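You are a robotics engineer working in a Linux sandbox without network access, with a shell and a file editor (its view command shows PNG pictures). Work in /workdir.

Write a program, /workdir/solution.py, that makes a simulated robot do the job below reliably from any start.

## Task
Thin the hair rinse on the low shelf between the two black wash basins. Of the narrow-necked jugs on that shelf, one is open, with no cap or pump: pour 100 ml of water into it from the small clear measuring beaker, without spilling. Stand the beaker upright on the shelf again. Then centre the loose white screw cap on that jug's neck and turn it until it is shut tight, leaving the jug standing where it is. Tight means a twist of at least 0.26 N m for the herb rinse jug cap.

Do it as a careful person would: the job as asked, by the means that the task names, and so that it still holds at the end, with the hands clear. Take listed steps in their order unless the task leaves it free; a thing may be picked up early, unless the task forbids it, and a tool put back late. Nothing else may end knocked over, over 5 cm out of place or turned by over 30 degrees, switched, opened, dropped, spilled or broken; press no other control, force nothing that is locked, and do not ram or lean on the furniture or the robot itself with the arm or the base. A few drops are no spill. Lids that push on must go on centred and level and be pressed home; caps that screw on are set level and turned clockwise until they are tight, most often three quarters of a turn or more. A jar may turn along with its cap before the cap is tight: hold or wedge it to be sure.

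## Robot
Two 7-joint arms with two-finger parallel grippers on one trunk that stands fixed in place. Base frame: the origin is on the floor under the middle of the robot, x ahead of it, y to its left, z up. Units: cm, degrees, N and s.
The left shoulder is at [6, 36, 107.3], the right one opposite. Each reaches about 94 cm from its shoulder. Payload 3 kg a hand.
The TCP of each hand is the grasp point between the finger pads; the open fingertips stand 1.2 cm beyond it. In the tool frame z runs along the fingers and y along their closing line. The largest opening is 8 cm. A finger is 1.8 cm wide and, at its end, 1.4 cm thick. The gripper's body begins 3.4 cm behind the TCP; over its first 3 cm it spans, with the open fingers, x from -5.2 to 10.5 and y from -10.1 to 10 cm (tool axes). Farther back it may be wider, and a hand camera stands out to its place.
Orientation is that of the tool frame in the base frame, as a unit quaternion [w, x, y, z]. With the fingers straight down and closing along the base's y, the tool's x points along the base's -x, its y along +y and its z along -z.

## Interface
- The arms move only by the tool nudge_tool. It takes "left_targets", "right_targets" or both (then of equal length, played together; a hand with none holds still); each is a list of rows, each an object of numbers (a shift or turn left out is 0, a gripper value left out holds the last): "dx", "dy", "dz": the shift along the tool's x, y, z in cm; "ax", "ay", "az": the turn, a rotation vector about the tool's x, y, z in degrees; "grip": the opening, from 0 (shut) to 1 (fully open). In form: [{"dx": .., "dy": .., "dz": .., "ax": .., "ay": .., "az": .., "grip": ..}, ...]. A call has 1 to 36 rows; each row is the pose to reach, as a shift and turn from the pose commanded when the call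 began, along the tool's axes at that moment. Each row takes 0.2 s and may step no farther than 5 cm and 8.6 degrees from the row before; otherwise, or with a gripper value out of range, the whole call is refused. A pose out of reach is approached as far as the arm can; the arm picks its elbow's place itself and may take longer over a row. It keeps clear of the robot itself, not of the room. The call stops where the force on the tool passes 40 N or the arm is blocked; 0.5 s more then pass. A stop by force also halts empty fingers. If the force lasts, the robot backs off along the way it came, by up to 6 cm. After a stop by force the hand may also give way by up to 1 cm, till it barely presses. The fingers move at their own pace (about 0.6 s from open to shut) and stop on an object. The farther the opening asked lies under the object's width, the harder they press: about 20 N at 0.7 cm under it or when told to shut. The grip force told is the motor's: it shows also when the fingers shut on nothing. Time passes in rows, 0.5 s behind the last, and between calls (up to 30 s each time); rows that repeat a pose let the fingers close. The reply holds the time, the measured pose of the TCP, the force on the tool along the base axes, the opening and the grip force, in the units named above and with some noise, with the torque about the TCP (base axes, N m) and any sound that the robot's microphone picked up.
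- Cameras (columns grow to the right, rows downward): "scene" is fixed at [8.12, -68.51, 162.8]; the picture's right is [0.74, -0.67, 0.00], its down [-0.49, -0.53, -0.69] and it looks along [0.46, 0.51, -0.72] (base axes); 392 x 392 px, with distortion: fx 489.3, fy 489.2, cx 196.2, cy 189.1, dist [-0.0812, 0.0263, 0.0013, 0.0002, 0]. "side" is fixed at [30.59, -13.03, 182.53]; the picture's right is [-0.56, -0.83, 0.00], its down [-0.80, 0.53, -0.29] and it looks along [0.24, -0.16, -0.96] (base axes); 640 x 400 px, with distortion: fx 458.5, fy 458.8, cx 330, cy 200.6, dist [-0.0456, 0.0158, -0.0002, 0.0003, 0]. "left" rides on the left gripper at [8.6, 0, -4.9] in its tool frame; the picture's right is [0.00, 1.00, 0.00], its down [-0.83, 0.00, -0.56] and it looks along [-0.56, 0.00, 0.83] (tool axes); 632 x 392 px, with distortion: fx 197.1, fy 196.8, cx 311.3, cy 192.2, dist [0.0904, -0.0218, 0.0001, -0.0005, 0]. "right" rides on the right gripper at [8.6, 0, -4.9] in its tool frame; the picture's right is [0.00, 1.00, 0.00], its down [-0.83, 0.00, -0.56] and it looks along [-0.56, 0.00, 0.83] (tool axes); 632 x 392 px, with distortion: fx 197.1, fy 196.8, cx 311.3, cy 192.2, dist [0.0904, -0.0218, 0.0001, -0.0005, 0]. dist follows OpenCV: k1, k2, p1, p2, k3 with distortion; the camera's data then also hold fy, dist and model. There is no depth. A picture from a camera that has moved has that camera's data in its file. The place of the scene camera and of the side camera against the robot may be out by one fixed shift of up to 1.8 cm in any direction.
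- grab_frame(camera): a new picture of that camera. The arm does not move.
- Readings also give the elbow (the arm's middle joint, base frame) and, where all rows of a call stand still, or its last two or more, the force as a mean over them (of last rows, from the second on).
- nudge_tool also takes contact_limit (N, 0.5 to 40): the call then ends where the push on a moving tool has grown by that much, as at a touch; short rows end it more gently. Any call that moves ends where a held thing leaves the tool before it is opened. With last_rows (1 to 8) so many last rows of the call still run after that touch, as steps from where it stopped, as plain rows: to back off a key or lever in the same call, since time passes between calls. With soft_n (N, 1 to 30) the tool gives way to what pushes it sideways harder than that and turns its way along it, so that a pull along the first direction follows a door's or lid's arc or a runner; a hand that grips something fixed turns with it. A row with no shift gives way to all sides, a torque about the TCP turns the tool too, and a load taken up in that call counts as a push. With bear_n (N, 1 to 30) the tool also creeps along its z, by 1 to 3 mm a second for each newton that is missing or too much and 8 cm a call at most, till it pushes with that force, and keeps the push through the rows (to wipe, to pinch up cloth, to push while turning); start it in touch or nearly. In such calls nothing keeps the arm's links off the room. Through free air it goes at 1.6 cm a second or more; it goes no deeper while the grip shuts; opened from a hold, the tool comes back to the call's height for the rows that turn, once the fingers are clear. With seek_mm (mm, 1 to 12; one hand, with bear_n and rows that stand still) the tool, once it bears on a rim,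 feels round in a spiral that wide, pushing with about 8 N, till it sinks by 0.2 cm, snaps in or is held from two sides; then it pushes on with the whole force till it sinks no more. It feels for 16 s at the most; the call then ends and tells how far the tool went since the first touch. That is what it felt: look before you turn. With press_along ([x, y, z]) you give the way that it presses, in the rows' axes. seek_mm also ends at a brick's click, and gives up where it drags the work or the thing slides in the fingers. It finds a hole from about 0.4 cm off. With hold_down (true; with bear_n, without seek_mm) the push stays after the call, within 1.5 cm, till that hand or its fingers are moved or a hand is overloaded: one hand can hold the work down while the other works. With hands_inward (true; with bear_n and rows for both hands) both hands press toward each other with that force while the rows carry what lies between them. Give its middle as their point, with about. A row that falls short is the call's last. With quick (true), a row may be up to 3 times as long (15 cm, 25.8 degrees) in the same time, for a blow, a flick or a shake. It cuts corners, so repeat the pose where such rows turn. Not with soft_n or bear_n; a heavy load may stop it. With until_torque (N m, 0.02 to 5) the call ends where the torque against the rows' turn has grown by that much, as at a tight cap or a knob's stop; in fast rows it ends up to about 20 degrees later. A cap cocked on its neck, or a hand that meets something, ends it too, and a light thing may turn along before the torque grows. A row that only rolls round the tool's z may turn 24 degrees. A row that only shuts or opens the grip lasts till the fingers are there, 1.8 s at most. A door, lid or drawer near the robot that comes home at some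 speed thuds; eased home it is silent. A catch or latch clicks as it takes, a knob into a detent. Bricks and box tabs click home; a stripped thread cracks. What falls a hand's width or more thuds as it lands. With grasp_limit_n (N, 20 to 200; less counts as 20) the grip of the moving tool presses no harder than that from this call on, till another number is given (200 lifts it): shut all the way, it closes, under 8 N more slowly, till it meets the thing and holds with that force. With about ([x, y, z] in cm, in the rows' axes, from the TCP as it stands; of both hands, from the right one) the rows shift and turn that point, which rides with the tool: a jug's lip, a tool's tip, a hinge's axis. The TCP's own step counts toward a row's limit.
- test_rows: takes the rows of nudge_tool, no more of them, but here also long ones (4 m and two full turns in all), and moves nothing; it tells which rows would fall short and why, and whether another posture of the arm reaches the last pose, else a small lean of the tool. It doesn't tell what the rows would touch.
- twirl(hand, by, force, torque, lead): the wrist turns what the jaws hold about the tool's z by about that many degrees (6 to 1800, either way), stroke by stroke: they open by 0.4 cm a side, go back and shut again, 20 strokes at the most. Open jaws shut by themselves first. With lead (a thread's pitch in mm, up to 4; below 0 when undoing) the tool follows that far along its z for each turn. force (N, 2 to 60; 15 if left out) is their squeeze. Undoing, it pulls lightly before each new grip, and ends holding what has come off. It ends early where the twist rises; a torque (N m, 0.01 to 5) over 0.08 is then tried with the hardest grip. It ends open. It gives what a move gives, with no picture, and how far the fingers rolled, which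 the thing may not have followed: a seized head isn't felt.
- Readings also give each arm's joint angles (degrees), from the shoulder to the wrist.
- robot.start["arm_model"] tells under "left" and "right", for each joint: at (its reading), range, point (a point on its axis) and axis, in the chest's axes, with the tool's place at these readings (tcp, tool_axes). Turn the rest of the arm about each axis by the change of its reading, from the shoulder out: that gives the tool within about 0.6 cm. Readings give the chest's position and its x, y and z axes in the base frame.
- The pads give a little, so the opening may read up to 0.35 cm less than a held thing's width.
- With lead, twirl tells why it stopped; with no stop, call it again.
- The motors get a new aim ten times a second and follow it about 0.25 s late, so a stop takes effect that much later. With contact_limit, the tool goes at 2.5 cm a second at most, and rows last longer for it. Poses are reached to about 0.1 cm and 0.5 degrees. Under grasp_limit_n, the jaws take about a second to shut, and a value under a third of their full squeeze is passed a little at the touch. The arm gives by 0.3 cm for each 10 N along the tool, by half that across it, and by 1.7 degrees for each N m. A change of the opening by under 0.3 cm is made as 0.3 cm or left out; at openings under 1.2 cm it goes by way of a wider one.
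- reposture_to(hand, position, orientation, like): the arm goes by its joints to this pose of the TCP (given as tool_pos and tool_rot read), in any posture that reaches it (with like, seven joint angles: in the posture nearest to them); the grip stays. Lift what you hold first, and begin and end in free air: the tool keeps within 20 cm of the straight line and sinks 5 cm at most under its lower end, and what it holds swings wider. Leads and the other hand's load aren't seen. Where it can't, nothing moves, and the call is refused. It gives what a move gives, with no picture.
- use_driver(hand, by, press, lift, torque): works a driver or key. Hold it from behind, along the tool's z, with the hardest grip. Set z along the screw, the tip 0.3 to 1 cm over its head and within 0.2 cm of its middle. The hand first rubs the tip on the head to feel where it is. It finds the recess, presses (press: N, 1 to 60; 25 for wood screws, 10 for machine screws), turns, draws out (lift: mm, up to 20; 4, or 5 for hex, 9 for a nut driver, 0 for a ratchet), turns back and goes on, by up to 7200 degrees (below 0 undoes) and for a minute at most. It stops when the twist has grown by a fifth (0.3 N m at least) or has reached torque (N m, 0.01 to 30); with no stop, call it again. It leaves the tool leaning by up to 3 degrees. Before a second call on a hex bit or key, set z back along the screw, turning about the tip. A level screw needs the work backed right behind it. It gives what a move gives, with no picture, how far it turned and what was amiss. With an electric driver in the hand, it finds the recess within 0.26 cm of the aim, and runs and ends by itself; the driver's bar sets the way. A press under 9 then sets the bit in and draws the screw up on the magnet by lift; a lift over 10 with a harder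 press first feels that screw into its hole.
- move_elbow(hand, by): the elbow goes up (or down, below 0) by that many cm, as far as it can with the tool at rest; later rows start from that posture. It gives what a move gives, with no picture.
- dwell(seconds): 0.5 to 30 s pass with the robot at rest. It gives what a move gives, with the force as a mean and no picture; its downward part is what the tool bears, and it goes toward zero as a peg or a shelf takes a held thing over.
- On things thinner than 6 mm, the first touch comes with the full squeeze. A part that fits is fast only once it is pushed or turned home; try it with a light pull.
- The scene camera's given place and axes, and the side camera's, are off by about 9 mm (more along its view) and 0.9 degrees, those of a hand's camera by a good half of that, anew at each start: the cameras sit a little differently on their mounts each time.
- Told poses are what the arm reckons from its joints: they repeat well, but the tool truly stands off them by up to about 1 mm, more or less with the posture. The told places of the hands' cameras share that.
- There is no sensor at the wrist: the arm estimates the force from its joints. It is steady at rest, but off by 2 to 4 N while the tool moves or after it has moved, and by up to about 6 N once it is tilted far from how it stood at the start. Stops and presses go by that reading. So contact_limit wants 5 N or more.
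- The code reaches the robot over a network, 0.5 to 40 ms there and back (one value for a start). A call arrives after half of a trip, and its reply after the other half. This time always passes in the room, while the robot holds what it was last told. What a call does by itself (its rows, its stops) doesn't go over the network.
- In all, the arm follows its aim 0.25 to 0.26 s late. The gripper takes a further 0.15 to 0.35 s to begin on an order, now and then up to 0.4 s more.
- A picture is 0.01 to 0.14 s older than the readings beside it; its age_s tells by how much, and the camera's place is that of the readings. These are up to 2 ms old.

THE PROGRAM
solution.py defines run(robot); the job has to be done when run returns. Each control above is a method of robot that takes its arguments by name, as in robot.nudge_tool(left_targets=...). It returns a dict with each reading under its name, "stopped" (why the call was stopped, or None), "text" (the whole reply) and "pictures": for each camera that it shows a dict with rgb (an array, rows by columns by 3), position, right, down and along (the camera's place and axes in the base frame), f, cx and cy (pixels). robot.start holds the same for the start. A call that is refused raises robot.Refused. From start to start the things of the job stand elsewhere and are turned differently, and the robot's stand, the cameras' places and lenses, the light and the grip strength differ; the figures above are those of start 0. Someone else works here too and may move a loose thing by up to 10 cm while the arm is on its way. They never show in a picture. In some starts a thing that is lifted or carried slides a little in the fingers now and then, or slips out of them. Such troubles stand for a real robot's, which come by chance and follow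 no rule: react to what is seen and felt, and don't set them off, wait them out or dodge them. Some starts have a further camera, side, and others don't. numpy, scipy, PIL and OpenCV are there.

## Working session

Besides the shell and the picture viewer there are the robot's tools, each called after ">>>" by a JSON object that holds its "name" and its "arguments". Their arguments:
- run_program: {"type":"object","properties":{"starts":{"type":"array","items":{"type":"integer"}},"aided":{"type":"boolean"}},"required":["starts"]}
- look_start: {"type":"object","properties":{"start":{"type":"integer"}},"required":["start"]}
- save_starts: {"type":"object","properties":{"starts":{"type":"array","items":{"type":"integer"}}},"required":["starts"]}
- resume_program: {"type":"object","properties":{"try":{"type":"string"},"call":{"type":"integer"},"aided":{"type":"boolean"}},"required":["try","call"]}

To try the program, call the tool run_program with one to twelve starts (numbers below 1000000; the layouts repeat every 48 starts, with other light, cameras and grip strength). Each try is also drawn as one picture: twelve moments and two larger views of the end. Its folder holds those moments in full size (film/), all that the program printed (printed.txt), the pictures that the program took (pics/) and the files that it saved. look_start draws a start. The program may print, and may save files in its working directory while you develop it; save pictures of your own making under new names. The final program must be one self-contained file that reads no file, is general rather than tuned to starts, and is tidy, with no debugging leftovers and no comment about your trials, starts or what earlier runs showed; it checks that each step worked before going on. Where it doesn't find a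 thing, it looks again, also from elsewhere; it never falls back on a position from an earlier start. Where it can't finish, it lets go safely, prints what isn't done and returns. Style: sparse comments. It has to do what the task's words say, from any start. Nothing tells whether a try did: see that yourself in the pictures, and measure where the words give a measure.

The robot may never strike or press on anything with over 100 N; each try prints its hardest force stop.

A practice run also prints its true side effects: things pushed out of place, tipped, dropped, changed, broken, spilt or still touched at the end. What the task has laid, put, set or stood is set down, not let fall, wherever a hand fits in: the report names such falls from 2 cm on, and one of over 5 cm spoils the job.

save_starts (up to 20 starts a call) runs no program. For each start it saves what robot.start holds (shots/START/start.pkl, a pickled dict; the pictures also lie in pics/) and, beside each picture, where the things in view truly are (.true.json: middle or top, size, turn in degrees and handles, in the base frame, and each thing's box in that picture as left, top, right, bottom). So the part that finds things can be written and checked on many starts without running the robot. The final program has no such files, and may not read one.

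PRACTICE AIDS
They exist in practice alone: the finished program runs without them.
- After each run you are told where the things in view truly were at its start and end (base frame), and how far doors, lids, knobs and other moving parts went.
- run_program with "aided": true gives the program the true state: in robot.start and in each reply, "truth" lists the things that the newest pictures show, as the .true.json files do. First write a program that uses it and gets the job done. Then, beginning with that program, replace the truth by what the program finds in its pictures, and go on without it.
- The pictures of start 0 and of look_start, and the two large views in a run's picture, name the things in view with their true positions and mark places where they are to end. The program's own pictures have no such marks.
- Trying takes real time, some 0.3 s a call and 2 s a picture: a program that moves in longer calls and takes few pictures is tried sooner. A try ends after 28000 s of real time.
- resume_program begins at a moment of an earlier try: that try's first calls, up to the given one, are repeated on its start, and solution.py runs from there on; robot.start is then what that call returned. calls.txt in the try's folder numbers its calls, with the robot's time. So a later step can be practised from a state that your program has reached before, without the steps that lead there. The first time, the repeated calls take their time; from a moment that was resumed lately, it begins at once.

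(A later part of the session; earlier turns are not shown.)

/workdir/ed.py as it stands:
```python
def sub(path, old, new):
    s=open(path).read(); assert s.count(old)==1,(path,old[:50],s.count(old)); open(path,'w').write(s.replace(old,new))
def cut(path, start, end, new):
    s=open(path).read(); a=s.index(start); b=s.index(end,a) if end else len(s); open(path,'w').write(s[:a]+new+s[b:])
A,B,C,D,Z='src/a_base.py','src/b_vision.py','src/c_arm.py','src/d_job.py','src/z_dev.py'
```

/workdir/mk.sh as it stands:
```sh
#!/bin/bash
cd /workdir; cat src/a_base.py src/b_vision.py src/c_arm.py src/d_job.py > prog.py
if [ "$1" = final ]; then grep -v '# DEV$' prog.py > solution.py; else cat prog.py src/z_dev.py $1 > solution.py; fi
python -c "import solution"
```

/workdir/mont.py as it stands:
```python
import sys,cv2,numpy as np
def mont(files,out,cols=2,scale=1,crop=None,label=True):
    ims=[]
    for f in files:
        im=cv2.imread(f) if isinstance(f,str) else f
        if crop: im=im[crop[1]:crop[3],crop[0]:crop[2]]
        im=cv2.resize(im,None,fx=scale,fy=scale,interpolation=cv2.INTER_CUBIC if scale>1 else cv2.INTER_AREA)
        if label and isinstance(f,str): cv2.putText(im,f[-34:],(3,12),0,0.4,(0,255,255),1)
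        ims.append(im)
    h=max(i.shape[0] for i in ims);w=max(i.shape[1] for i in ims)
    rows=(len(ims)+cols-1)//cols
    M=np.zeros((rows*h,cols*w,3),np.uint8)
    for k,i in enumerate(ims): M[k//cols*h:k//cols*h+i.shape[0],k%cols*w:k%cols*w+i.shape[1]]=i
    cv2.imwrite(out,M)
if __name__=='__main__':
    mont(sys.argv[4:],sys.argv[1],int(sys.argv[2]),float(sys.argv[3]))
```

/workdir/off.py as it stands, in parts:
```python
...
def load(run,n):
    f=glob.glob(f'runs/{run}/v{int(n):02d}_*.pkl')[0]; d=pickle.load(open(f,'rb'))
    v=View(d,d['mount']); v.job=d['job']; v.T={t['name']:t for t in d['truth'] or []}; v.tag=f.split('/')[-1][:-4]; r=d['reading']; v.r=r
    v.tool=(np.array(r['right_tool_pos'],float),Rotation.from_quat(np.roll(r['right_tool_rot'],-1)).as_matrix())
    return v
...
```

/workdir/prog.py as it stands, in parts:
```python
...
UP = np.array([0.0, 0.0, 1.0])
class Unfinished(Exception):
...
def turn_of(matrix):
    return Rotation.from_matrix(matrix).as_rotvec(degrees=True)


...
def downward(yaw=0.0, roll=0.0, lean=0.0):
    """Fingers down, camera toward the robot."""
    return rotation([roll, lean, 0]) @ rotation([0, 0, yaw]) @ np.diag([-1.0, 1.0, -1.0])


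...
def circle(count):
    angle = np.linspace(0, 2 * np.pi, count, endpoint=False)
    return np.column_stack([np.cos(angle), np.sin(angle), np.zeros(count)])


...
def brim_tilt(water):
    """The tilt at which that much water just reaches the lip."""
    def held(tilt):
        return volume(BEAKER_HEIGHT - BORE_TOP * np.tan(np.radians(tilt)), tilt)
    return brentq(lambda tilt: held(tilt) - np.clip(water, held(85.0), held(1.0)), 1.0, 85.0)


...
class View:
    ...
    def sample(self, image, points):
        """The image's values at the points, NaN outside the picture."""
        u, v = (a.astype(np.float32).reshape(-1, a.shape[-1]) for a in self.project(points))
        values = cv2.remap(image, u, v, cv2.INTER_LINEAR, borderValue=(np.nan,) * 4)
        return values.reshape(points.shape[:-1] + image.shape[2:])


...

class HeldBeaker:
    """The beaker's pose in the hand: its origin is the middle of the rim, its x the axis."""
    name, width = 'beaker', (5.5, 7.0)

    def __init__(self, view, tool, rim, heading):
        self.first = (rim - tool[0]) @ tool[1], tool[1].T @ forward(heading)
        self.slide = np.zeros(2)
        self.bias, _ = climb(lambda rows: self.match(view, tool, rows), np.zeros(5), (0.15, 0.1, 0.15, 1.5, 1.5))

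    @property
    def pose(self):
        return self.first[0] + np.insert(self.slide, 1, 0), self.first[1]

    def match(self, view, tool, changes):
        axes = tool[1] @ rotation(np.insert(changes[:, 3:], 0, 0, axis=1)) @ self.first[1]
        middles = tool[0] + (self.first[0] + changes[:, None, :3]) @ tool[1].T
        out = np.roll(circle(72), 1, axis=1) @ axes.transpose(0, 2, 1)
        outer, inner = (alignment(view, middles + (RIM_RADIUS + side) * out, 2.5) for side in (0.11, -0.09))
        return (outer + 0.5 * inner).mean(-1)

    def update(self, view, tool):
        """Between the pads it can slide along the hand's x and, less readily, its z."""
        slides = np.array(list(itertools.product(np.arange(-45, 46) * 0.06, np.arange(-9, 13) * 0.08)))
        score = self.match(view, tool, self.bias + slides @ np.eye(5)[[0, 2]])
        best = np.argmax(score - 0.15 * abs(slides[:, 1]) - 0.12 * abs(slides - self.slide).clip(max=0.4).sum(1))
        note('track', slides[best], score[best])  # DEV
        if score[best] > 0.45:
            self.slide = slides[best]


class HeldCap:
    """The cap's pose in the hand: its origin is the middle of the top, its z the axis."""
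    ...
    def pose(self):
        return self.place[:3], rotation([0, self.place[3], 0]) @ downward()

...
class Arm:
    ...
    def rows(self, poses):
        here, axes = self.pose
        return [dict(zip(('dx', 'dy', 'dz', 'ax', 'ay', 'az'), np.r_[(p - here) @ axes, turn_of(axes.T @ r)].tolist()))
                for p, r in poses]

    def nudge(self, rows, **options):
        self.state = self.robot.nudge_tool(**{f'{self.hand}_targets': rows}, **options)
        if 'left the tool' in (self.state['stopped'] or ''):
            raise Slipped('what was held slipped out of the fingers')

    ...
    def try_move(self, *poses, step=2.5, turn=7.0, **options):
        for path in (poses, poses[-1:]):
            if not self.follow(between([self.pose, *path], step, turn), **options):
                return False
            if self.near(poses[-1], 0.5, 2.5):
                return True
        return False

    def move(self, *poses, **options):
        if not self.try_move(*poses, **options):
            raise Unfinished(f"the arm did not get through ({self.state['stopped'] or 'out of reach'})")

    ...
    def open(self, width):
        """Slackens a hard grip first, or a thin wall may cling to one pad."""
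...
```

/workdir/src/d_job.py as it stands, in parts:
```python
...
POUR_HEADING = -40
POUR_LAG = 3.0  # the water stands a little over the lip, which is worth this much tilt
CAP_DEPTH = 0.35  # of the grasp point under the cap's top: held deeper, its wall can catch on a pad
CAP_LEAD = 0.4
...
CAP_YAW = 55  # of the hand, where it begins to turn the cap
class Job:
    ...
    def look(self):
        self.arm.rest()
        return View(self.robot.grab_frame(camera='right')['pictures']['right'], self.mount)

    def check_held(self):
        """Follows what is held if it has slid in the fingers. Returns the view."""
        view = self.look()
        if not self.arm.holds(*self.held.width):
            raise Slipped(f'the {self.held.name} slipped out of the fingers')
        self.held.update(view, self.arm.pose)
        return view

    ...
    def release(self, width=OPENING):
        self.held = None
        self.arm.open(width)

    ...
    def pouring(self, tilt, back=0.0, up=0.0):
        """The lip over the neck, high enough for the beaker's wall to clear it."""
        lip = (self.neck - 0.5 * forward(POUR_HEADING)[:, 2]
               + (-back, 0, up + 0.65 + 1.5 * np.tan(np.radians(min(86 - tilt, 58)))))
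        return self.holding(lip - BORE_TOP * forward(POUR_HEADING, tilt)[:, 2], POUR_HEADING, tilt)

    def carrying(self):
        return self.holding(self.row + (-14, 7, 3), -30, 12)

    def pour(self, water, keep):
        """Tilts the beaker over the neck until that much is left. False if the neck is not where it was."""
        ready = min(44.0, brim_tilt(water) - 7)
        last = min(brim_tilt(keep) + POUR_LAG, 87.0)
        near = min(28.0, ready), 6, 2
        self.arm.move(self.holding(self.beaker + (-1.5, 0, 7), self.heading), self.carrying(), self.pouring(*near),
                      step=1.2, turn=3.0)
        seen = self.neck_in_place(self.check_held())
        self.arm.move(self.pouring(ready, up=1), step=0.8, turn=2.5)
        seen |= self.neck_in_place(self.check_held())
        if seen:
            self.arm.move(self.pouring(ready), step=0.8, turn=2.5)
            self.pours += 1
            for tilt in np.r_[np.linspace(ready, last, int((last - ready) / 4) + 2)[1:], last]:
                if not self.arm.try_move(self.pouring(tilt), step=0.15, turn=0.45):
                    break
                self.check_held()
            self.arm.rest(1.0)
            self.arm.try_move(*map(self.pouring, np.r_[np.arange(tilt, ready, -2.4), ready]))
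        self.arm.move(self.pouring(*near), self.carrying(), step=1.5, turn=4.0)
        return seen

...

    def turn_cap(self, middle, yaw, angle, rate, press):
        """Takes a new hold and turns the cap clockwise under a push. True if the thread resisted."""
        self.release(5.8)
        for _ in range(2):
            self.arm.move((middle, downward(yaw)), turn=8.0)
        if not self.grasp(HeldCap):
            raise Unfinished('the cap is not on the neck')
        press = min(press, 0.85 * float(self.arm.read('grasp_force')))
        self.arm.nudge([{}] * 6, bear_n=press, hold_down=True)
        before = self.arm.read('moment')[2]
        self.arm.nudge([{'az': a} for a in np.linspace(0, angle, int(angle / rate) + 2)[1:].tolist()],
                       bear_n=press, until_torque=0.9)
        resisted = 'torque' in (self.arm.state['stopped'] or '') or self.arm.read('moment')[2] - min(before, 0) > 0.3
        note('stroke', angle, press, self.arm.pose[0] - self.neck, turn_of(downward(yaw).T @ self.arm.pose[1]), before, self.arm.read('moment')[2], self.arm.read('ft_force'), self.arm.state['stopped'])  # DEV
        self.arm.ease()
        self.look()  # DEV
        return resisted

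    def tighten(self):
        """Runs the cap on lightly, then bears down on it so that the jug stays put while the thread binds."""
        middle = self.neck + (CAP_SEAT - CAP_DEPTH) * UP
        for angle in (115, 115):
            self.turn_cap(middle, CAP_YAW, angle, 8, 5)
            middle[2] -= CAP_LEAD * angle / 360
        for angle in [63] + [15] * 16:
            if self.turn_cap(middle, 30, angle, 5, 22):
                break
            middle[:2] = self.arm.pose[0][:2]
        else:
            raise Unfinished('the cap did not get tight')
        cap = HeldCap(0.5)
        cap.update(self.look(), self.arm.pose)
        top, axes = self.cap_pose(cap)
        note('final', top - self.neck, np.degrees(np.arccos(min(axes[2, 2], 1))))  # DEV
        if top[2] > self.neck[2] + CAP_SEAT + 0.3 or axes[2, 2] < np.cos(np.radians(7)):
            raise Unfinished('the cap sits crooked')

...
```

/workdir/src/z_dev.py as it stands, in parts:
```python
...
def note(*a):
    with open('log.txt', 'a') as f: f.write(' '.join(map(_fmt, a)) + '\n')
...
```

```bash
cd /workdir && cp -r src src_v2 && sed -n '/    def pour(/,/return seen/p;/    def turn_cap/,/crooked/p' src/d_job.py | head -5 && python - <<'E'
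from ed import *
cut(D,"            self.arm.move(self.pouring(ready), step=0.8, turn=2.5)\n            self.pours += 1","        self.arm.move(self.pouring(*near), self.carrying(), step=1.5",
'''            self.arm.move(*map(self.pouring, np.linspace(ready, first, 3)), step=0.8, turn=2.0)
            self.check_held()
            self.pours += 1
            # In one brisk sweep: a trickle clings to the beaker's wall and runs back along it.
            tilts = np.linspace(first, last, min(int((last - first) / POUR_STEP) + 2, 37))
            self.arm.nudge(self.arm.rows(map(self.pouring, tilts[1:])))
            note('swept', first, last, self.arm.state['stopped'])  # DEV
            self.check_held()
            self.arm.try_move(*map(self.pouring, np.r_[np.arange(last, ready, -2.4), ready]))
''')
sub(D,'''        ready = min(44.0, brim_tilt(water) - 7)
        last = min(brim_tilt(keep) + POUR_LAG, 87.0)
''','''        first, last = brim_tilt(water) - 4, min(brim_tilt(keep) + POUR_LAG, 87.0)
        ready = min(44.0, first - 3)
''')
sub(D,"POUR_LAG = 3.0  # the water","POUR_STEP = 1.0  # of tilt in a row\nPOUR_LAG = 4.0  # the water")
sub(D,'''    def turn_cap(self, middle, yaw, angle, rate, press):
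        """Takes a new hold and turns the cap clockwise under a push. True if the thread resisted."""
        self.release(5.8)''','''    def hold_cap(self, middle, yaw):
        self.release(5.8)''')
sub(D,'''            raise Unfinished('the cap is not on the neck')
''','''            raise Unfinished('the cap is not on the neck')

    def turn_cap(self, angle, rate, press):
        """Turns the cap clockwise under a push. True if the thread resisted."""
        axes = self.arm.pose[1]  # DEV
''')
sub(D,"turn_of(downward(yaw).T @ self.arm.pose[1]), before","turn_of(axes.T @ self.arm.pose[1]), before")
sub(D,"- min(before, 0) > 0.3","- min(before, 0) > 0.4")
cut(D,"            self.turn_cap(middle, CAP_YAW, angle, 8, 5)","            middle[:2] = self.arm.pose",
'''            self.hold_cap(middle, CAP_YAW)
            self.turn_cap(angle, 8, 5)
            middle[2] -= CAP_LEAD * angle / 360
        handles = []
        for angle in [63] + [15] * 16:
            self.hold_cap(middle, 30)
            handles.append(handle_band(self.look(), self.arm.pose[0]))
            note('jug turned', turn_between(handles[0], handles[-1]))  # DEV
            # Under this push, the jug follows only a cap that is tight.
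            if turn_between(handles[0], handles[-1]) > 3 or self.turn_cap(angle, 5, 22):
                break
''')
sub(D,"        cap = HeldCap(0.5)\n","""        self.hold_cap(np.r_[self.arm.pose[0][:2], middle[2]], 30)  # DEV
        note('jug turned', turn_between(handles[0], handle_band(self.look(), self.arm.pose[0])))  # DEV
        cap = HeldCap(0.5)
""")
sub(B,"class HeldBeaker:",'''def handle_band(view, neck):
    """The edges of the jug's handle, laid out by distance from the neck and by degrees round it."""
    points = neck - 4.5 * UP + np.linspace(3.5, 6.5, 30)[:, None, None] * circle(360)[175:265]
    return np.nan_to_num(np.tanh(np.gradient(view.sample(view.grey, points), axis=1) / 8))


def turn_between(band, later):
    """How far the handle has gone clockwise."""
    return max(range(-5, 30), key=lambda angle: (band * np.roll(later, angle, axis=1)).sum())


class HeldBeaker:''')
E
./mk.sh && sed -n '/    def pour(/,/return seen/p;/    def hold_cap/,/crooked/p' src/d_job.py | grep -v "# DEV"
```

```text
    def pour(self, water, keep):
        """Tilts the beaker over the neck until that much is left. False if the neck is not where it was."""
        ready = min(44.0, brim_tilt(water) - 7)
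        last = min(brim_tilt(keep) + POUR_LAG, 87.0)
        near = min(28.0, ready), 6, 2
    def pour(self, water, keep):
        """Tilts the beaker over the neck until that much is left. False if the neck is not where it was."""
        first, last = brim_tilt(water) - 4, min(brim_tilt(keep) + POUR_LAG, 87.0)
        ready = min(44.0, first - 3)
        near = min(28.0, ready), 6, 2
        self.arm.move(self.holding(self.beaker + (-1.5, 0, 7), self.heading), self.carrying(), self.pouring(*near),
                      step=1.2, turn=3.0)
        seen = self.neck_in_place(self.check_held())
        self.arm.move(self.pouring(ready, up=1), step=0.8, turn=2.5)
        seen |= self.neck_in_place(self.check_held())
        if seen:
            self.arm.move(*map(self.pouring, np.linspace(ready, first, 3)), step=0.8, turn=2.0)
            self.check_held()
            self.pours += 1
            # In one brisk sweep: a trickle clings to the beaker's wall and runs back along it.
            tilts = np.linspace(first, last, min(int((last - first) / POUR_STEP) + 2, 37))
            self.arm.nudge(self.arm.rows(map(self.pouring, tilts[1:])))
            self.check_held()
            self.arm.try_move(*map(self.pouring, np.r_[np.arange(last, ready, -2.4), ready]))
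        self.arm.move(self.pouring(*near), self.carrying(), step=1.5, turn=4.0)
        return seen
    def hold_cap(self, middle, yaw):
        self.release(5.8)
        for _ in range(2):
            self.arm.move((middle, downward(yaw)), turn=8.0)
        if not self.grasp(HeldCap):
            raise Unfinished('the cap is not on the neck')

    def turn_cap(self, angle, rate, press):
        """Turns the cap clockwise under a push. True if the thread resisted."""
        press = min(press, 0.85 * float(self.arm.read('grasp_force')))
        self.arm.nudge([{}] * 6, bear_n=press, hold_down=True)
        before = self.arm.read('moment')[2]
        self.arm.nudge([{'az': a} for a in np.linspace(0, angle, int(angle / rate) + 2)[1:].tolist()],
                       bear_n=press, until_torque=0.9)
        resisted = 'torque' in (self.arm.state['stopped'] or '') or self.arm.read('moment')[2] - min(before, 0) > 0.4
        self.arm.ease()
        return resisted

    def tighten(self):
        """Runs the cap on lightly, then bears down on it so that the jug stays put while the thread binds."""
        middle = self.neck + (CAP_SEAT - CAP_DEPTH) * UP
        for angle in (115, 115):
            self.hold_cap(middle, CAP_YAW)
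            self.turn_cap(angle, 8, 5)
            middle[2] -= CAP_LEAD * angle / 360
        handles = []
        for angle in [63] + [15] * 16:
            self.hold_cap(middle, 30)
            handles.append(handle_band(self.look(), self.arm.pose[0]))
            # Under this push, the jug follows only a cap that is tight.
            if turn_between(handles[0], handles[-1]) > 3 or self.turn_cap(angle, 5, 22):
                break
            middle[:2] = self.arm.pose[0][:2]
        else:
            raise Unfinished('the cap did not get tight')
        cap = HeldCap(0.5)
        cap.update(self.look(), self.arm.pose)
        top, axes = self.cap_pose(cap)
        if top[2] > self.neck[2] + CAP_SEAT + 0.3 or axes[2, 2] < np.cos(np.radians(7)):
            raise Unfinished('the cap sits crooked')
```

>>> {"name": "run_program", "arguments": {"starts": [99,97,94,87,95,96,98,90,13,17,23,79], "aided": true}}

```text
start 99: the program ran to its end; ended at 232 s after 165 calls; force stops 0; side effects: none; picture: runs/050_start99/film.png
truly, at the start (base frame, cm): measuring beaker middle [53.9, -19.0, 70.5], turned -81.0 degrees; herb rinse jug middle [66.1, -30.8, 78.9], turned -94.0 degrees; shampoo shelf top [63.0, -27.0, 65.5], turned -90.0 degrees; shampoo pump middle [68.9, -6.2, 100.0], slid to -0.0 (shut 0.0, open 1.8); left bowl tap knob middle [67.5, 12.2, 93.0], turned to 0.0 degrees (shut 0.0, open 90.0); detangler jug cap middle [66.2, -18.8, 91.7], turned -98.0 degrees; yellow scrub sponge middle [75.5, -27.8, 124.8]; blue shampoo jug cap middle [66.2, -42.4, 91.7], turned -94.0 degrees; shampoo pump jug middle [70.5, -4.9, 81.1], turned -52.0 degrees
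truly, at the end (base frame, cm): measuring beaker middle [51.6, -12.6, 70.5], turned -81.0 degrees; herb rinse jug middle [66.5, -30.4, 78.9], turned -106.0 degrees; shampoo shelf top [63.0, -27.0, 65.5], turned -90.0 degrees; herb rinse jug cap middle [66.6, -30.4, 91.7], turned 28.0 degrees; detangler jug cap middle [66.2, -18.8, 91.7], turned -98.0 degrees; blue shampoo jug cap middle [66.2, -42.4, 91.7], turned -94.0 degrees; shampoo pump middle [68.9, -6.2, 100.0], slid to -0.0 (shut 0.0, open 1.8); detangler jug middle [66.1, -18.9, 78.9], turned -98.0 degrees; blue shampoo jug middle [66.1, -42.5, 78.9], turned -94.0 degrees; frosted mixing jar middle [52.5, -46.5, 76.5], turned -90.0 degrees; yellow scrub sponge middle [75.5, -27.8, 124.8]; shampoo pump jug middle [70.5, -4.9, 81.1], turned -52.0 degrees; left bowl tap knob middle [67.5, 12.2, 93.0], turned to 0.0 degrees (shut 0.0, open 90.0); drain hair strainer middle [51.0, -3.7, 67.2], turned -90.0 degrees
truly, parts that move: shampoo pump slides from 0 (shut) to 18 (open) mm: -0 at the start, -0 to -0 on the way, -0 at the end; left bowl tap knob turns from 0 (shut) to 90 (open) degrees: 0 at the start, 0 to 0 on the way, 0 at the end
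Poured 102 ml.
The cap is tight.

start 97: the program ran to its end; ended at 220 s after 162 calls; force stops 0; side effects: none; picture: runs/050_start97/film.png
truly, at the start (base frame, cm): measuring beaker middle [37.9, -13.7, 70.5], turned 170.0 degrees; herb rinse jug middle [52.4, -30.8, 78.9], turned -94.0 degrees; shampoo shelf top [48.0, -27.0, 65.5], turned -90.0 degrees; shampoo pump middle [55.2, -6.2, 100.0], slid to -0.0 (shut 0.0, open 1.8); blue shampoo jug cap middle [52.5, -42.4, 91.7], turned -94.0 degrees; yellow scrub sponge middle [60.5, -27.8, 124.8]; left bowl tap knob middle [52.5, 12.2, 93.0], turned to 0.0 degrees (shut 0.0, open 90.0); detangler jug cap middle [52.5, -18.8, 91.7], turned -98.0 degrees; right spray hose middle [43.1, -73.5, 80.7]; blue shampoo jug middle [52.4, -42.5, 78.9], turned -94.0 degrees; frosted mixing jar middle [38.8, -46.5, 76.5], turned -90.0 degrees; yellow bowl sponge middle [57.8, -84.5, 90.0]
truly, at the end (base frame, cm): measuring beaker middle [37.9, -12.6, 70.5], turned 180.0 degrees; herb rinse jug middle [52.6, -30.6, 78.9], turned -102.0 degrees; shampoo shelf top [48.0, -27.0, 65.5], turned -90.0 degrees; herb rinse jug cap middle [52.7, -30.6, 91.7], turned 32.0 degrees; detangler jug cap middle [52.5, -18.8, 91.7], turned -98.0 degrees; blue shampoo jug cap middle [52.5, -42.4, 91.7], turned -94.0 degrees; shampoo pump middle [55.2, -6.2, 100.0], slid to -0.0 (shut 0.0, open 1.8); detangler jug middle [52.4, -18.9, 78.9], turned -98.0 degrees; blue shampoo jug middle [52.4, -42.5, 78.9], turned -94.0 degrees; frosted mixing jar middle [38.8, -46.5, 76.5], turned -90.0 degrees; left bowl tap knob middle [52.5, 12.2, 93.0], turned to 0.0 degrees (shut 0.0, open 90.0); shampoo pump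 jug middle [56.8, -4.9, 81.1], turned -52.0 degrees; left spray hose middle [43.1, 37.0, 80.7]; drain hair strainer middle [37.3, -3.7, 67.2], turned -90.0 degrees
truly, parts that move: shampoo pump slides from 0 (shut) to 18 (open) mm: -0 at the start, -0 to -0 on the way, -0 at the end; left bowl tap knob turns from 0 (shut) to 90 (open) degrees: 0 at the start, 0 to 0 on the way, 0 at the end
Poured 97 ml.
The cap is tight.

start 94: the program ran to its end; ended at 230 s after 162 calls; force stops 0; side effects: none; picture: runs/050_start94/film.png
truly, at the start (base frame, cm): measuring beaker middle [64.7, -12.7, 70.5], turned -94.0 degrees; herb rinse jug middle [77.4, -30.8, 78.9], turned -94.0 degrees; shampoo shelf top [73.0, -27.0, 65.5], turned -90.0 degrees; shampoo pump middle [80.2, -6.2, 100.0], slid to -0.0 (shut 0.0, open 1.8); left bowl tap knob middle [77.5, 12.2, 93.0], turned to 0.0 degrees (shut 0.0, open 90.0); detangler jug cap middle [77.5, -18.8, 91.7], turned -98.0 degrees; yellow scrub sponge middle [85.5, -27.8, 124.8]; blue shampoo jug cap middle [77.5, -42.4, 91.7], turned -94.0 degrees
truly, at the end (base frame, cm): measuring beaker middle [63.1, -12.6, 70.5], turned -104.0 degrees; herb rinse jug middle [77.5, -31.0, 78.9], turned -107.0 degrees; shampoo shelf top [73.0, -27.0, 65.5], turned -90.0 degrees; herb rinse jug cap middle [77.6, -31.0, 91.7], turned 42.0 degrees; blue shampoo jug cap middle [77.5, -42.4, 91.7], turned -94.0 degrees; detangler jug cap middle [77.5, -18.8, 91.7], turned -98.0 degrees; shampoo pump middle [80.2, -6.2, 100.0], slid to -0.0 (shut 0.0, open 1.8); detangler jug middle [77.4, -18.9, 78.9], turned -98.0 degrees; blue shampoo jug middle [77.4, -42.5, 78.9], turned -94.0 degrees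; frosted mixing jar middle [63.8, -46.5, 76.5], turned -90.0 degrees; yellow scrub sponge middle [85.5, -27.8, 124.8]; shampoo pump jug middle [81.8, -4.9, 81.1], turned -52.0 degrees; drain hair strainer middle [62.3, -3.7, 67.2], turned -90.0 degrees
truly, parts that move: shampoo pump slides from 0 (shut) to 18 (open) mm: -0 at the start, -0 to -0 on the way, -0 at the end; left bowl tap knob turns from 0 (shut) to 90 (open) degrees: 0 at the start, 0 to 0 on the way, 0 at the end
Poured 102 ml.
The cap is tight.

start 87: the program ran to its end; ended at 216 s after 154 calls; force stops 0; side effects: none; picture: runs/050_start87/film.png
truly, at the start (base frame, cm): measuring beaker middle [54.0, -13.8, 70.5], turned -119.0 degrees; herb rinse jug middle [67.4, -30.8, 78.9], turned -94.0 degrees; shampoo shelf top [63.0, -27.0, 65.5], turned -90.0 degrees; shampoo pump middle [70.2, -6.2, 100.0], slid to -0.0 (shut 0.0, open 1.8); left bowl tap knob middle [67.5, 12.2, 93.0], turned to 0.0 degrees (shut 0.0, open 90.0); yellow scrub sponge middle [75.5, -27.8, 124.8]; detangler jug cap middle [67.5, -18.8, 91.7], turned -98.0 degrees; blue shampoo jug cap middle [67.5, -42.4, 91.7], turned -94.0 degrees
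truly, at the end (base frame, cm): measuring beaker middle [53.1, -12.8, 70.5], turned -119.0 degrees; herb rinse jug middle [67.8, -30.6, 78.9], turned -103.0 degrees; shampoo shelf top [63.0, -27.0, 65.5], turned -90.0 degrees; herb rinse jug cap middle [67.9, -30.6, 91.7], turned 46.0 degrees; detangler jug cap middle [67.5, -18.8, 91.7], turned -98.0 degrees; blue shampoo jug cap middle [67.5, -42.4, 91.7], turned -94.0 degrees; shampoo pump middle [70.2, -6.2, 100.0], slid to -0.0 (shut 0.0, open 1.8); detangler jug middle [67.4, -18.9, 78.9], turned -98.0 degrees; blue shampoo jug middle [67.4, -42.5, 78.9], turned -94.0 degrees; yellow scrub sponge middle [75.5, -27.8, 124.8]; frosted mixing jar middle [53.8, -46.5, 76.5], turned -90.0 degrees; shampoo pump jug middle [71.8, -5.0, 81.1], turned -52.0 degrees; left bowl tap knob middle [67.5, 12.2, 93.0], turned to 0.0 degrees (shut 0.0, open 90.0); drain hair strainer middle [52.3, -3.7, 67.2], turned -90.0 degrees
truly, parts that move: shampoo pump slides from 0 (shut) to 18 (open) mm: -0 at the start, -0 to -0 on the way, -0 at the end; left bowl tap knob turns from 0 (shut) to 90 (open) degrees: 0 at the start, 0 to 0 on the way, 0 at the end
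Poured 102 ml.
The cap is tight.

start 95: the program ran to its end; ended at 219 s after 153 calls; force stops 0; side effects: none; picture: runs/050_start95/film.png
truly, at the start (base frame, cm): measuring beaker middle [58.1, -18.7, 70.5], turned -162.0 degrees; herb rinse jug middle [71.0, -30.8, 78.9], turned -94.0 degrees; shampoo shelf top [68.0, -27.0, 65.5], turned -90.0 degrees; shampoo pump middle [73.8, -6.2, 100.0], slid to -0.0 (shut 0.0, open 1.8); yellow scrub sponge middle [80.5, -27.8, 124.8]; left bowl tap knob middle [72.5, 12.2, 93.0], turned to 0.0 degrees (shut 0.0, open 90.0); detangler jug cap middle [71.1, -18.8, 91.7], turned -98.0 degrees
truly, at the end (base frame, cm): measuring beaker middle [56.6, -12.6, 70.5], turned -145.0 degrees; herb rinse jug middle [71.2, -30.6, 78.9], turned -98.0 degrees; shampoo shelf top [68.0, -27.0, 65.5], turned -90.0 degrees; herb rinse jug cap middle [71.3, -30.5, 91.7], turned 63.0 degrees; detangler jug cap middle [71.1, -18.8, 91.7], turned -98.0 degrees; blue shampoo jug cap middle [71.1, -42.4, 91.7], turned -94.0 degrees; shampoo pump middle [73.8, -6.2, 100.0], slid to -0.0 (shut 0.0, open 1.8); detangler jug middle [71.0, -18.9, 78.9], turned -98.0 degrees; blue shampoo jug middle [71.0, -42.5, 78.9], turned -94.0 degrees; frosted mixing jar middle [57.4, -46.5, 76.5], turned -90.0 degrees; yellow scrub sponge middle [80.5, -27.8, 124.8]; shampoo pump jug middle [75.4, -4.9, 81.1], turned -52.0 degrees; drain hair strainer middle [55.9, -3.7, 67.2], turned -90.0 degrees
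truly, parts that move: shampoo pump slides from 0 (shut) to 18 (open) mm: -0 at the start, -0 to -0 on the way, -0 at the end; left bowl tap knob turns from 0 (shut) to 90 (open) degrees: 0 at the start, 0 to 0 on the way, 0 at the end
Poured 105 ml.
The cap is tight.

start 96: the program ran to its end; ended at 217 s after 151 calls; force stops 0; side effects: none; picture: runs/050_start96/film.png
truly, at the start (base frame, cm): measuring beaker middle [51.5, -20.0, 70.5], turned -178.0 degrees; herb rinse jug middle [66.6, -30.8, 78.9], turned -94.0 degrees; shampoo shelf top [63.0, -27.0, 65.5], turned -90.0 degrees; shampoo pump middle [69.4, -6.2, 100.0], slid to -0.0 (shut 0.0, open 1.8); left bowl tap knob middle [67.5, 12.2, 93.0], turned to 0.0 degrees (shut 0.0, open 90.0); detangler jug cap middle [66.7, -18.8, 91.7], turned -98.0 degrees; yellow scrub sponge middle [75.5, -27.8, 124.8]; blue shampoo jug cap middle [66.7, -42.4, 91.7], turned -94.0 degrees
truly, at the end (base frame, cm): measuring beaker middle [51.3, -13.6, 70.5], turned -179.0 degrees; herb rinse jug middle [67.0, -30.7, 78.9], turned -105.0 degrees; shampoo shelf top [63.0, -27.0, 65.5], turned -90.0 degrees; herb rinse jug cap middle [67.1, -30.6, 91.7], turned 14.0 degrees; blue shampoo jug cap middle [66.7, -42.4, 91.7], turned -94.0 degrees; detangler jug cap middle [66.7, -18.8, 91.7], turned -98.0 degrees; shampoo pump middle [69.4, -6.2, 100.0], slid to -0.0 (shut 0.0, open 1.8); detangler jug middle [66.6, -18.9, 78.9], turned -98.0 degrees; blue shampoo jug middle [66.6, -42.5, 78.9], turned -94.0 degrees; frosted mixing jar middle [53.0, -46.5, 76.5], turned -90.0 degrees; yellow scrub sponge middle [75.5, -27.8, 124.8]; shampoo pump jug middle [71.0, -5.0, 81.1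], turned -52.0 degrees; left bowl tap knob middle [67.5, 12.2, 93.0], turned to 0.0 degrees (shut 0.0, open 90.0); drain hair strainer middle [51.5, -3.7, 67.2], turned -90.0 degrees
truly, parts that move: shampoo pump slides from 0 (shut) to 18 (open) mm: -0 at the start, -0 to -0 on the way, -0 at the end; left bowl tap knob turns from 0 (shut) to 90 (open) degrees: 0 at the start, 0 to 0 on the way, 0 at the end
Poured 99 ml.
The cap is tight.

start 98: the program ran to its end; ended at 210 s after 147 calls; force stops 0; side effects: none; picture: runs/050_start98/film.png
truly, at the start (base frame, cm): measuring beaker middle [56.5, -26.9, 70.5], turned -5.0 degrees; herb rinse jug middle [70.9, -35.8, 78.9], turned -94.0 degrees; shampoo shelf top [68.0, -32.0, 65.5], turned -90.0 degrees; shampoo pump middle [73.7, -11.2, 100.0], slid to -0.0 (shut 0.0, open 1.8); left bowl tap knob middle [72.5, 7.2, 93.0], turned to 0.0 degrees (shut 0.0, open 90.0); yellow scrub sponge middle [80.5, -32.8, 124.8]; blue shampoo jug cap middle [71.0, -47.4, 91.7], turned -94.0 degrees; detangler jug cap middle [71.0, -23.8, 91.7], turned -98.0 degrees
truly, at the end (base frame, cm): measuring beaker middle [56.5, -17.8, 70.5], turned 15.0 degrees; herb rinse jug middle [70.9, -35.7, 78.9], turned -95.0 degrees; shampoo shelf top [68.0, -32.0, 65.5], turned -90.0 degrees; herb rinse jug cap middle [71.0, -35.6, 91.7], turned 54.0 degrees; blue shampoo jug cap middle [71.0, -47.4, 91.7], turned -94.0 degrees; detangler jug cap middle [71.0, -23.8, 91.7], turned -98.0 degrees; shampoo pump middle [73.7, -11.2, 100.0], slid to -0.0 (shut 0.0, open 1.8); detangler jug middle [70.9, -23.9, 78.9], turned -98.0 degrees; blue shampoo jug middle [70.9, -47.5, 78.9], turned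 -94.0 degrees; frosted mixing jar middle [57.3, -51.5, 76.5], turned -90.0 degrees; yellow scrub sponge middle [80.5, -32.8, 124.8]; shampoo pump jug middle [75.3, -10.0, 81.1], turned -52.0 degrees; drain hair strainer middle [55.8, -8.7, 67.2], turned -90.0 degrees
truly, parts that move: shampoo pump slides from 0 (shut) to 18 (open) mm: -0 at the start, -0 to -0 on the way, -0 at the end; left bowl tap knob turns from 0 (shut) to 90 (open) degrees: 0 at the start, 0 to 0 on the way, 0 at the end
Poured 103 ml.
The cap is tight.

start 90: the program ran to its end; ended at 217 s after 154 calls; force stops 0; side effects: none; picture: runs/050_start90/film.png
truly, at the start (base frame, cm): measuring beaker middle [58.6, -21.0, 70.5], turned 67.0 degrees; herb rinse jug middle [72.4, -30.8, 78.9], turned -94.0 degrees; shampoo shelf top [68.0, -27.0, 65.5], turned -90.0 degrees; shampoo pump middle [75.2, -6.2, 100.0], slid to -0.0 (shut 0.0, open 1.8); yellow scrub sponge middle [80.5, -27.8, 124.8]; left bowl tap knob middle [72.5, 12.2, 93.0], turned to 0.0 degrees (shut 0.0, open 90.0); blue shampoo jug cap middle [72.5, -42.4, 91.7], turned -94.0 degrees; detangler jug cap middle [72.5, -18.8, 91.7], turned -98.0 degrees
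truly, at the end (base frame, cm): measuring beaker middle [57.0, -14.0, 70.5], turned 68.0 degrees; herb rinse jug middle [72.5, -30.6, 78.9], turned -98.0 degrees; shampoo shelf top [68.0, -27.0, 65.5], turned -90.0 degrees; herb rinse jug cap middle [72.6, -30.5, 91.7], turned 86.0 degrees; detangler jug cap middle [72.5, -18.8, 91.7], turned -98.0 degrees; blue shampoo jug cap middle [72.5, -42.4, 91.7], turned -94.0 degrees; shampoo pump middle [75.2, -6.2, 100.0], slid to -0.0 (shut 0.0, open 1.8); detangler jug middle [72.4, -18.9, 78.9], turned -98.0 degrees; blue shampoo jug middle [72.4, -42.5, 78.9], turned -94.0 degrees; frosted mixing jar middle [58.8, -46.5, 76.5], turned -90.0 degrees; yellow scrub sponge middle [80.5, -27.8, 124.8]; shampoo pump jug middle [76.8, -4.9, 81.1], turned -52.0 degrees; drain hair strainer middle [57.3, -3.7, 67.2], turned -90.0 degrees
truly, parts that move: shampoo pump slides from 0 (shut) to 18 (open) mm: -0 at the start, -0 to -0 on the way, -0 at the end; left bowl tap knob turns from 0 (shut) to 90 (open) degrees: 0 at the start, 0 to 0 on the way, 0 at the end
Poured 98 ml.
The cap is tight.

start 13: the program ran to its end; ended at 306 s after 225 calls; force stops 0; side effects: none; picture: runs/050_start13/film.png
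truly, at the start (base frame, cm): measuring beaker middle [57.3, -12.4, 70.5], turned 92.0 degrees; herb rinse jug middle [72.4, -30.8, 78.9], turned -94.0 degrees; shampoo shelf top [68.0, -27.0, 65.5], turned -90.0 degrees; shampoo pump middle [75.2, -6.2, 100.0], slid to -0.0 (shut 0.0, open 1.8); left bowl tap knob middle [72.5, 12.2, 93.0], turned to 0.0 degrees (shut 0.0, open 90.0); detangler jug cap middle [72.5, -18.8, 91.7], turned -98.0 degrees; yellow scrub sponge middle [80.5, -27.8, 124.8]; shampoo pump jug middle [76.8, -4.9, 81.1], turned -52.0 degrees; blue shampoo jug cap middle [72.5, -42.4, 91.7], turned -94.0 degrees
truly, at the end (base frame, cm): measuring beaker middle [58.2, -12.6, 70.5], turned 109.0 degrees; herb rinse jug middle [72.8, -30.9, 78.9], turned -107.0 degrees; shampoo shelf top [68.0, -27.0, 65.5], turned -90.0 degrees; herb rinse jug cap middle [72.9, -30.8, 91.7], turned 43.0 degrees; blue shampoo jug cap middle [72.5, -42.4, 91.7], turned -94.0 degrees; detangler jug cap middle [72.5, -18.8, 91.7], turned -98.0 degrees; shampoo pump middle [75.2, -6.2, 100.0], slid to -0.0 (shut 0.0, open 1.8); detangler jug middle [72.4, -18.9, 78.9], turned -98.0 degrees; blue shampoo jug middle [72.4, -42.5, 78.9], turned -94.0 degrees; frosted mixing jar middle [58.8, -46.5, 76.5], turned -90.0 degrees; yellow scrub sponge middle [80.5, -27.8, 124.8]; shampoo pump jug middle [76.8, -4.9, 81.1], turned -52.0 degrees; drain hair strainer middle [57.3, -3.7, 67.2], turned -90.0 degrees
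truly, parts that move: shampoo pump slides from 0 (shut) to 18 (open) mm: -0 at the start, -0 to -0 on the way, -0 at the end; left bowl tap knob turns from 0 (shut) to 90 (open) degrees: 0 at the start, 0 to 0 on the way, 0 at the end
Starting again: what was held slipped out of the fingers.
Poured 96 ml.
The cap is tight.

start 17: the program ran to its end; ended at 218 s after 154 calls; force stops 0; side effects: none; picture: runs/050_start17/film.png
truly, at the start (base frame, cm): measuring beaker middle [52.1, -24.2, 70.5], turned 52.0 degrees; herb rinse jug middle [67.4, -35.8, 78.9], turned -94.0 degrees; shampoo shelf top [63.0, -32.0, 65.5], turned -90.0 degrees; shampoo pump middle [70.2, -11.2, 100.0], slid to -0.0 (shut 0.0, open 1.8); left bowl tap knob middle [67.5, 7.2, 93.0], turned to 0.0 degrees (shut 0.0, open 90.0); yellow scrub sponge middle [75.5, -32.8, 124.8]; detangler jug cap middle [67.5, -23.8, 91.7], turned -98.0 degrees; blue shampoo jug cap middle [67.5, -47.4, 91.7], turned -94.0 degrees
truly, at the end (base frame, cm): measuring beaker middle [53.0, -17.7, 70.5], turned 72.0 degrees; herb rinse jug middle [67.8, -35.9, 78.9], turned -106.0 degrees; shampoo shelf top [63.0, -32.0, 65.5], turned -90.0 degrees; herb rinse jug cap middle [67.9, -35.8, 91.7], turned 43.0 degrees; blue shampoo jug cap middle [67.5, -47.4, 91.7], turned -94.0 degrees; detangler jug cap middle [67.5, -23.8, 91.7], turned -98.0 degrees; shampoo pump middle [70.2, -11.2, 100.0], slid to -0.0 (shut 0.0, open 1.8); detangler jug middle [67.4, -23.9, 78.9], turned -98.0 degrees; blue shampoo jug middle [67.4, -47.5, 78.9], turned -94.0 degrees; frosted mixing jar middle [53.8, -51.5, 76.5], turned -90.0 degrees; yellow scrub sponge middle [75.5, -32.8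, 124.8]; shampoo pump jug middle [71.8, -9.9, 81.1], turned -52.0 degrees; drain hair strainer middle [52.3, -8.7, 67.2], turned -90.0 degrees
truly, parts that move: shampoo pump slides from 0 (shut) to 18 (open) mm: -0 at the start, -0 to -0 on the way, -0 at the end; left bowl tap knob turns from 0 (shut) to 90 (open) degrees: 0 at the start, 0 to 0 on the way, 0 at the end
Poured 101 ml.
The cap is tight.

start 23: the program ran to its end; ended at 214 s after 147 calls; force stops 0; side effects: none; picture: runs/050_start23/film.png
truly, at the start (base frame, cm): measuring beaker middle [62.1, -21.3, 70.5], turned 112.0 degrees; herb rinse jug middle [76.0, -30.8, 78.9], turned -94.0 degrees; shampoo shelf top [73.0, -27.0, 65.5], turned -90.0 degrees; blue shampoo jug cap middle [76.1, -42.4, 91.7], turned -94.0 degrees; shampoo pump middle [78.8, -6.2, 100.0], slid to -0.0 (shut 0.0, open 1.8); left bowl tap knob middle [77.5, 12.2, 93.0], turned to 0.0 degrees (shut 0.0, open 90.0); frosted mixing jar middle [62.4, -46.5, 76.5], turned -90.0 degrees
truly, at the end (base frame, cm): measuring beaker middle [61.3, -11.9, 70.5], turned 128.0 degrees; herb rinse jug middle [76.1, -30.5, 78.9], turned -98.0 degrees; shampoo shelf top [73.0, -27.0, 65.5], turned -90.0 degrees; herb rinse jug cap middle [76.2, -30.5, 91.7], turned 51.0 degrees; detangler jug cap middle [76.1, -18.8, 91.7], turned -98.0 degrees; blue shampoo jug cap middle [76.1, -42.4, 91.7], turned -94.0 degrees; shampoo pump middle [78.8, -6.2, 100.0], slid to -0.0 (shut 0.0, open 1.8); detangler jug middle [76.0, -18.9, 78.9], turned -98.0 degrees; blue shampoo jug middle [76.0, -42.5, 78.9], turned -94.0 degrees; frosted mixing jar middle [62.4, -46.5, 76.5], turned -90.0 degrees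; shampoo pump jug middle [80.4, -4.9, 81.1], turned -52.0 degrees; drain hair strainer middle [60.9, -3.7, 67.2], turned -90.0 degrees
truly, parts that move: shampoo pump slides from 0 (shut) to 18 (open) mm: -0 at the start, -0 to -0 on the way, -0 at the end; left bowl tap knob turns from 0 (shut) to 90 (open) degrees: 0 at the start, 0 to 0 on the way, 0 at the end
Poured 101 ml.
The cap is tight.

start 79: the program ran to its end; ended at 276 s after 196 calls; force stops 0; side effects: none; picture: runs/050_start79/film.png
truly, at the start (base frame, cm): measuring beaker middle [59.2, -13.6, 70.5], turned -16.0 degrees; herb rinse jug middle [72.4, -30.8, 78.9], turned -94.0 degrees; shampoo shelf top [68.0, -27.0, 65.5], turned -90.0 degrees; shampoo pump middle [75.2, -6.2, 100.0], slid to -0.0 (shut 0.0, open 1.8); left bowl tap knob middle [72.5, 12.2, 93.0], turned to 0.0 degrees (shut 0.0, open 90.0); detangler jug cap middle [72.5, -18.8, 91.7], turned -98.0 degrees; yellow scrub sponge middle [80.5, -27.8, 124.8]; blue shampoo jug cap middle [72.5, -42.4, 91.7], turned -94.0 degrees
truly, at the end (base frame, cm): measuring beaker middle [57.9, -12.5, 70.5], turned 0.0 degrees; herb rinse jug middle [72.7, -30.5, 78.9], turned -101.0 degrees; shampoo shelf top [68.0, -27.0, 65.5], turned -90.0 degrees; herb rinse jug cap middle [72.8, -30.4, 91.7], turned 59.0 degrees; detangler jug cap middle [72.5, -18.8, 91.7], turned -98.0 degrees; blue shampoo jug cap middle [72.5, -42.4, 91.7], turned -94.0 degrees; shampoo pump middle [75.2, -6.2, 100.0], slid to -0.0 (shut 0.0, open 1.8); detangler jug middle [72.4, -18.9, 78.9], turned -98.0 degrees; blue shampoo jug middle [72.4, -42.5, 78.9], turned -94.0 degrees; frosted mixing jar middle [58.8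, -46.5, 76.5], turned -90.0 degrees; yellow scrub sponge middle [80.5, -27.8, 124.8]; shampoo pump jug middle [76.8, -5.0, 81.1], turned -52.0 degrees; drain hair strainer middle [57.3, -3.7, 67.2], turned -90.0 degrees
truly, parts that move: shampoo pump slides from 0 (shut) to 18 (open) mm: -0 at the start, -0 to -0 on the way, -0 at the end; left bowl tap knob turns from 0 (shut) to 90 (open) degrees: 0 at the start, 0 to 0 on the way, 0 at the end
Poured 105 ml.
The cap is tight.
```

```bash
cd /workdir && python summ.py 050 | cut -c1-330; for d in runs/050*; do echo "$d $(grep -E '^jug turned|^swept' $d/log.txt | tr '\n' ';') $(grep tighten $d/log.txt | grep -oE 'J\[[^]]*\]/-?[0-9]+' | cut -d/ -f2 | tr '\n' ' ')"; done; cat > t29.py <<'E'
import sys,glob,pickle,cv2,numpy as np
from mont import mont
ims=[]
for r in sys.argv[1:]:
  for d in sorted(glob.glob(f'runs/{r}*'),key=lambda d:int(d.split('start')[1])):
    a=pickle.load(open(sorted(glob.glob(d+'/v*_take_cap.pkl'))[0],'rb'))['rgb'][30:160,270:430,::-1]
    a=np.clip((a.astype(float)-25)*2,0,255).astype(np.uint8)
    b=pickle.load(open(sorted(glob.glob(d+'/v*_pour.pkl'))[-1],'rb'))['rgb'][90:230,230:390,::-1]
    im=cv2.resize(np.vstack([b,a]),None,fx=1.6,fy=1.6,interpolation=cv2.INTER_CUBIC); cv2.putText(im,d[5:],(3,12),0,.45,(0,255,255),1); ims.append(im)
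mont(ims,'v/a.png',6)
E
python t29.py 050
```

```text
050_start13 g34 slide 0.2 0.3 s0.47 | d0.33 | P57.3/144 | d0.06 | P96.0/144 | t-0.12/0 | e0.08/-0 | cap -0.1 -0.4 1 s1.03 seat [0.10,0.03,0.70] | st63 61 M0.78 N | final [0.33,-0.07,0.42] 0.32 | rel 269
050_start17 g42 slide 0.0 0.1 s0.68 | d0.02 | P100.9/148 | t-0.11/1 | e0.11/-1 | cap 0.1 -0.4 1 s1.01 seat [0.05,-0.09,0.72] | st63 61 M0.96 N | final [0.34,-0.07,0.42] 0.36 | rel 270
050_start23 g24 slide -0.1 -0.1 s0.66 | d-0.06 | P100.7/147 | t-0.24/0 | e-0.03/-0 | cap 0.1 -0.4 1 s0.97 seat [0.01,0.02,0.59] | st63 57 M0.07 s | final [0.21,0.18,0.41] 0.36 | rel 270
050_start79 g23 slide -1.8 0.2 s0.74 | d0.15 | P93.8/145 | d0.01 | P104.9/145 | t-0.04/-3 | e0.14/-3 | cap 0.2 -0.3 1 s1.02 seat [0.08,0.05,0.75] | st63 52 M-0.21 s | final [0.22,0.18,0.43] 0.32 | rel 270
050_start87 g28 slide -0.1 0.1 s0.73 | d0.01 | P101.6/132 | t-0.15/1 | e0.07/-0 | cap -0.1 -0.5 -1 s0.85 seat [0.03,0.01,0.67] | st63 58 M0.04 s | final [0.43,0.16,0.41] 0.26 | rel 270
050_start90 g41 slide -2.0 0.1 s0.76 | d-0.08 | P98.3/150 | t-0.10/0 | e0.09/-0 | cap 0.1 -0.3 1 s0.97 seat [0.07,0.05,0.69] | st63 47 M0.12 s | final [0.20,0.14,0.39] 0.81 | rel 270
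050_start94 g27 slide -0.1 0.0 s0.78 | d0.02 | P102.2/150 | t-0.08/-0 | e0.05/-0 | cap 0.1 -0.4 1 s1.04 seat [0.06,-0.02,0.76] | st63 62 M0.32 N | final [0.09,-0.30,0.41] 0.32 | rel 270
050_start95 g42 slide -0.1 0.1 s0.72 | d0.00 | P104.9/142 | t-0.12/2 | e0.10/0 | cap 0.1 -0.3 1 s1.06 seat [0.06,0.01,0.65] | st63 45 M0.07 s | final [0.20,0.14,0.44] 0.23 | rel 270
050_start96 g26 slide 0.1 0.0 s0.67 | d-0.01 | P98.6/141 | t-0.17/1 | e0.01/0 | cap 0.1 -0.4 1 s1.02 seat [0.05,0.01,0.71] | st63 62 M0.44 N | final [0.37,0.07,0.37] 0.16 | rel 270
050_start97 g42 slide 0.1 0.1 s0.58 | plan (10, 2.2, 0.5) -10 1.40 | plan (10, 2.2, 0.5) 0 1.30 | plan (10, 2.2, 0.5) 10 1.20 | plan (10, 2.2, 0.5) -20 0.54 | plan (16, 1.6, 0.55) -10 1.40 | d0.00 | P97.0/134 | t-0.20/-0 | e0.01/-1 | cap -0.0 -0.4 1 s1.01 seat [0.01,-0.01,0.65] | st63 47 M0.08 s | final [0.30,0.12,0.38] 0.11 | r
050_start98 g23 slide 0.1 -0.2 s0.68 | d-0.01 | P102.5/147 | t-0.07/-0 | e0.15/-0 | cap 0.1 -0.4 1 s1.03 seat [0.11,0.05,0.80] | st63 54 M0.05 s | final [0.02,-0.05,0.44] 0.26 | rel 270
050_start99 g23 slide 0.1 -0.1 s0.71 | d0.04 | P102.2/148 | t0.00/1 | e0.17/1 | cap -0.1 -0.4 1 s1.09 seat [0.04,0.04,0.75] | st63 62 M0.35 N | st15 14 M0.34 N | final [0.48,0.26,0.42] 0.36 | rel 285
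runs/050_start13 swept 46.82 75.75 None;swept 59.21 75.75 None;jug turned 0;jug turned 12; -94 -107 -107 
runs/050_start17 swept 45.57 74.78 None;jug turned 0;jug turned 12; -94 -107 -107 
runs/050_start23 swept 45.89 75.02 None;jug turned 0;jug turned 0; -94 -98 -98 
runs/050_start79 swept 46.51 75.50 None;swept 65.60 75.50 None;jug turned 0;jug turned 6; -94 -101 -101 
runs/050_start87 swept 49.95 78.55 None;jug turned 0;jug turned 8; -94 -103 -103 
runs/050_start90 swept 45.25 74.53 None;jug turned 0;jug turned 1; -94 -99 -99 
runs/050_start94 swept 45.08 74.41 None;jug turned 0;jug turned 13;jug turned 13; -94 -107 -107 -107 
runs/050_start95 swept 47.27 76.12 None;jug turned 0;jug turned 0; -94 -98 -98 
runs/050_start96 swept 47.71 76.50 None;jug turned 0;jug turned 11; -94 -105 -105 
runs/050_start97 swept 49.41 78.03 None;jug turned 0;jug turned 7; -94 -102 -102 
runs/050_start98 swept 46.04 75.14 None;jug turned 0;jug turned 1; -94 -95 -95 
runs/050_start99 swept 45.73 74.90 None;jug turned 0;jug turned 1;jug turned 12;jug turned 12; -94 -100 -106 -106 -106 
```

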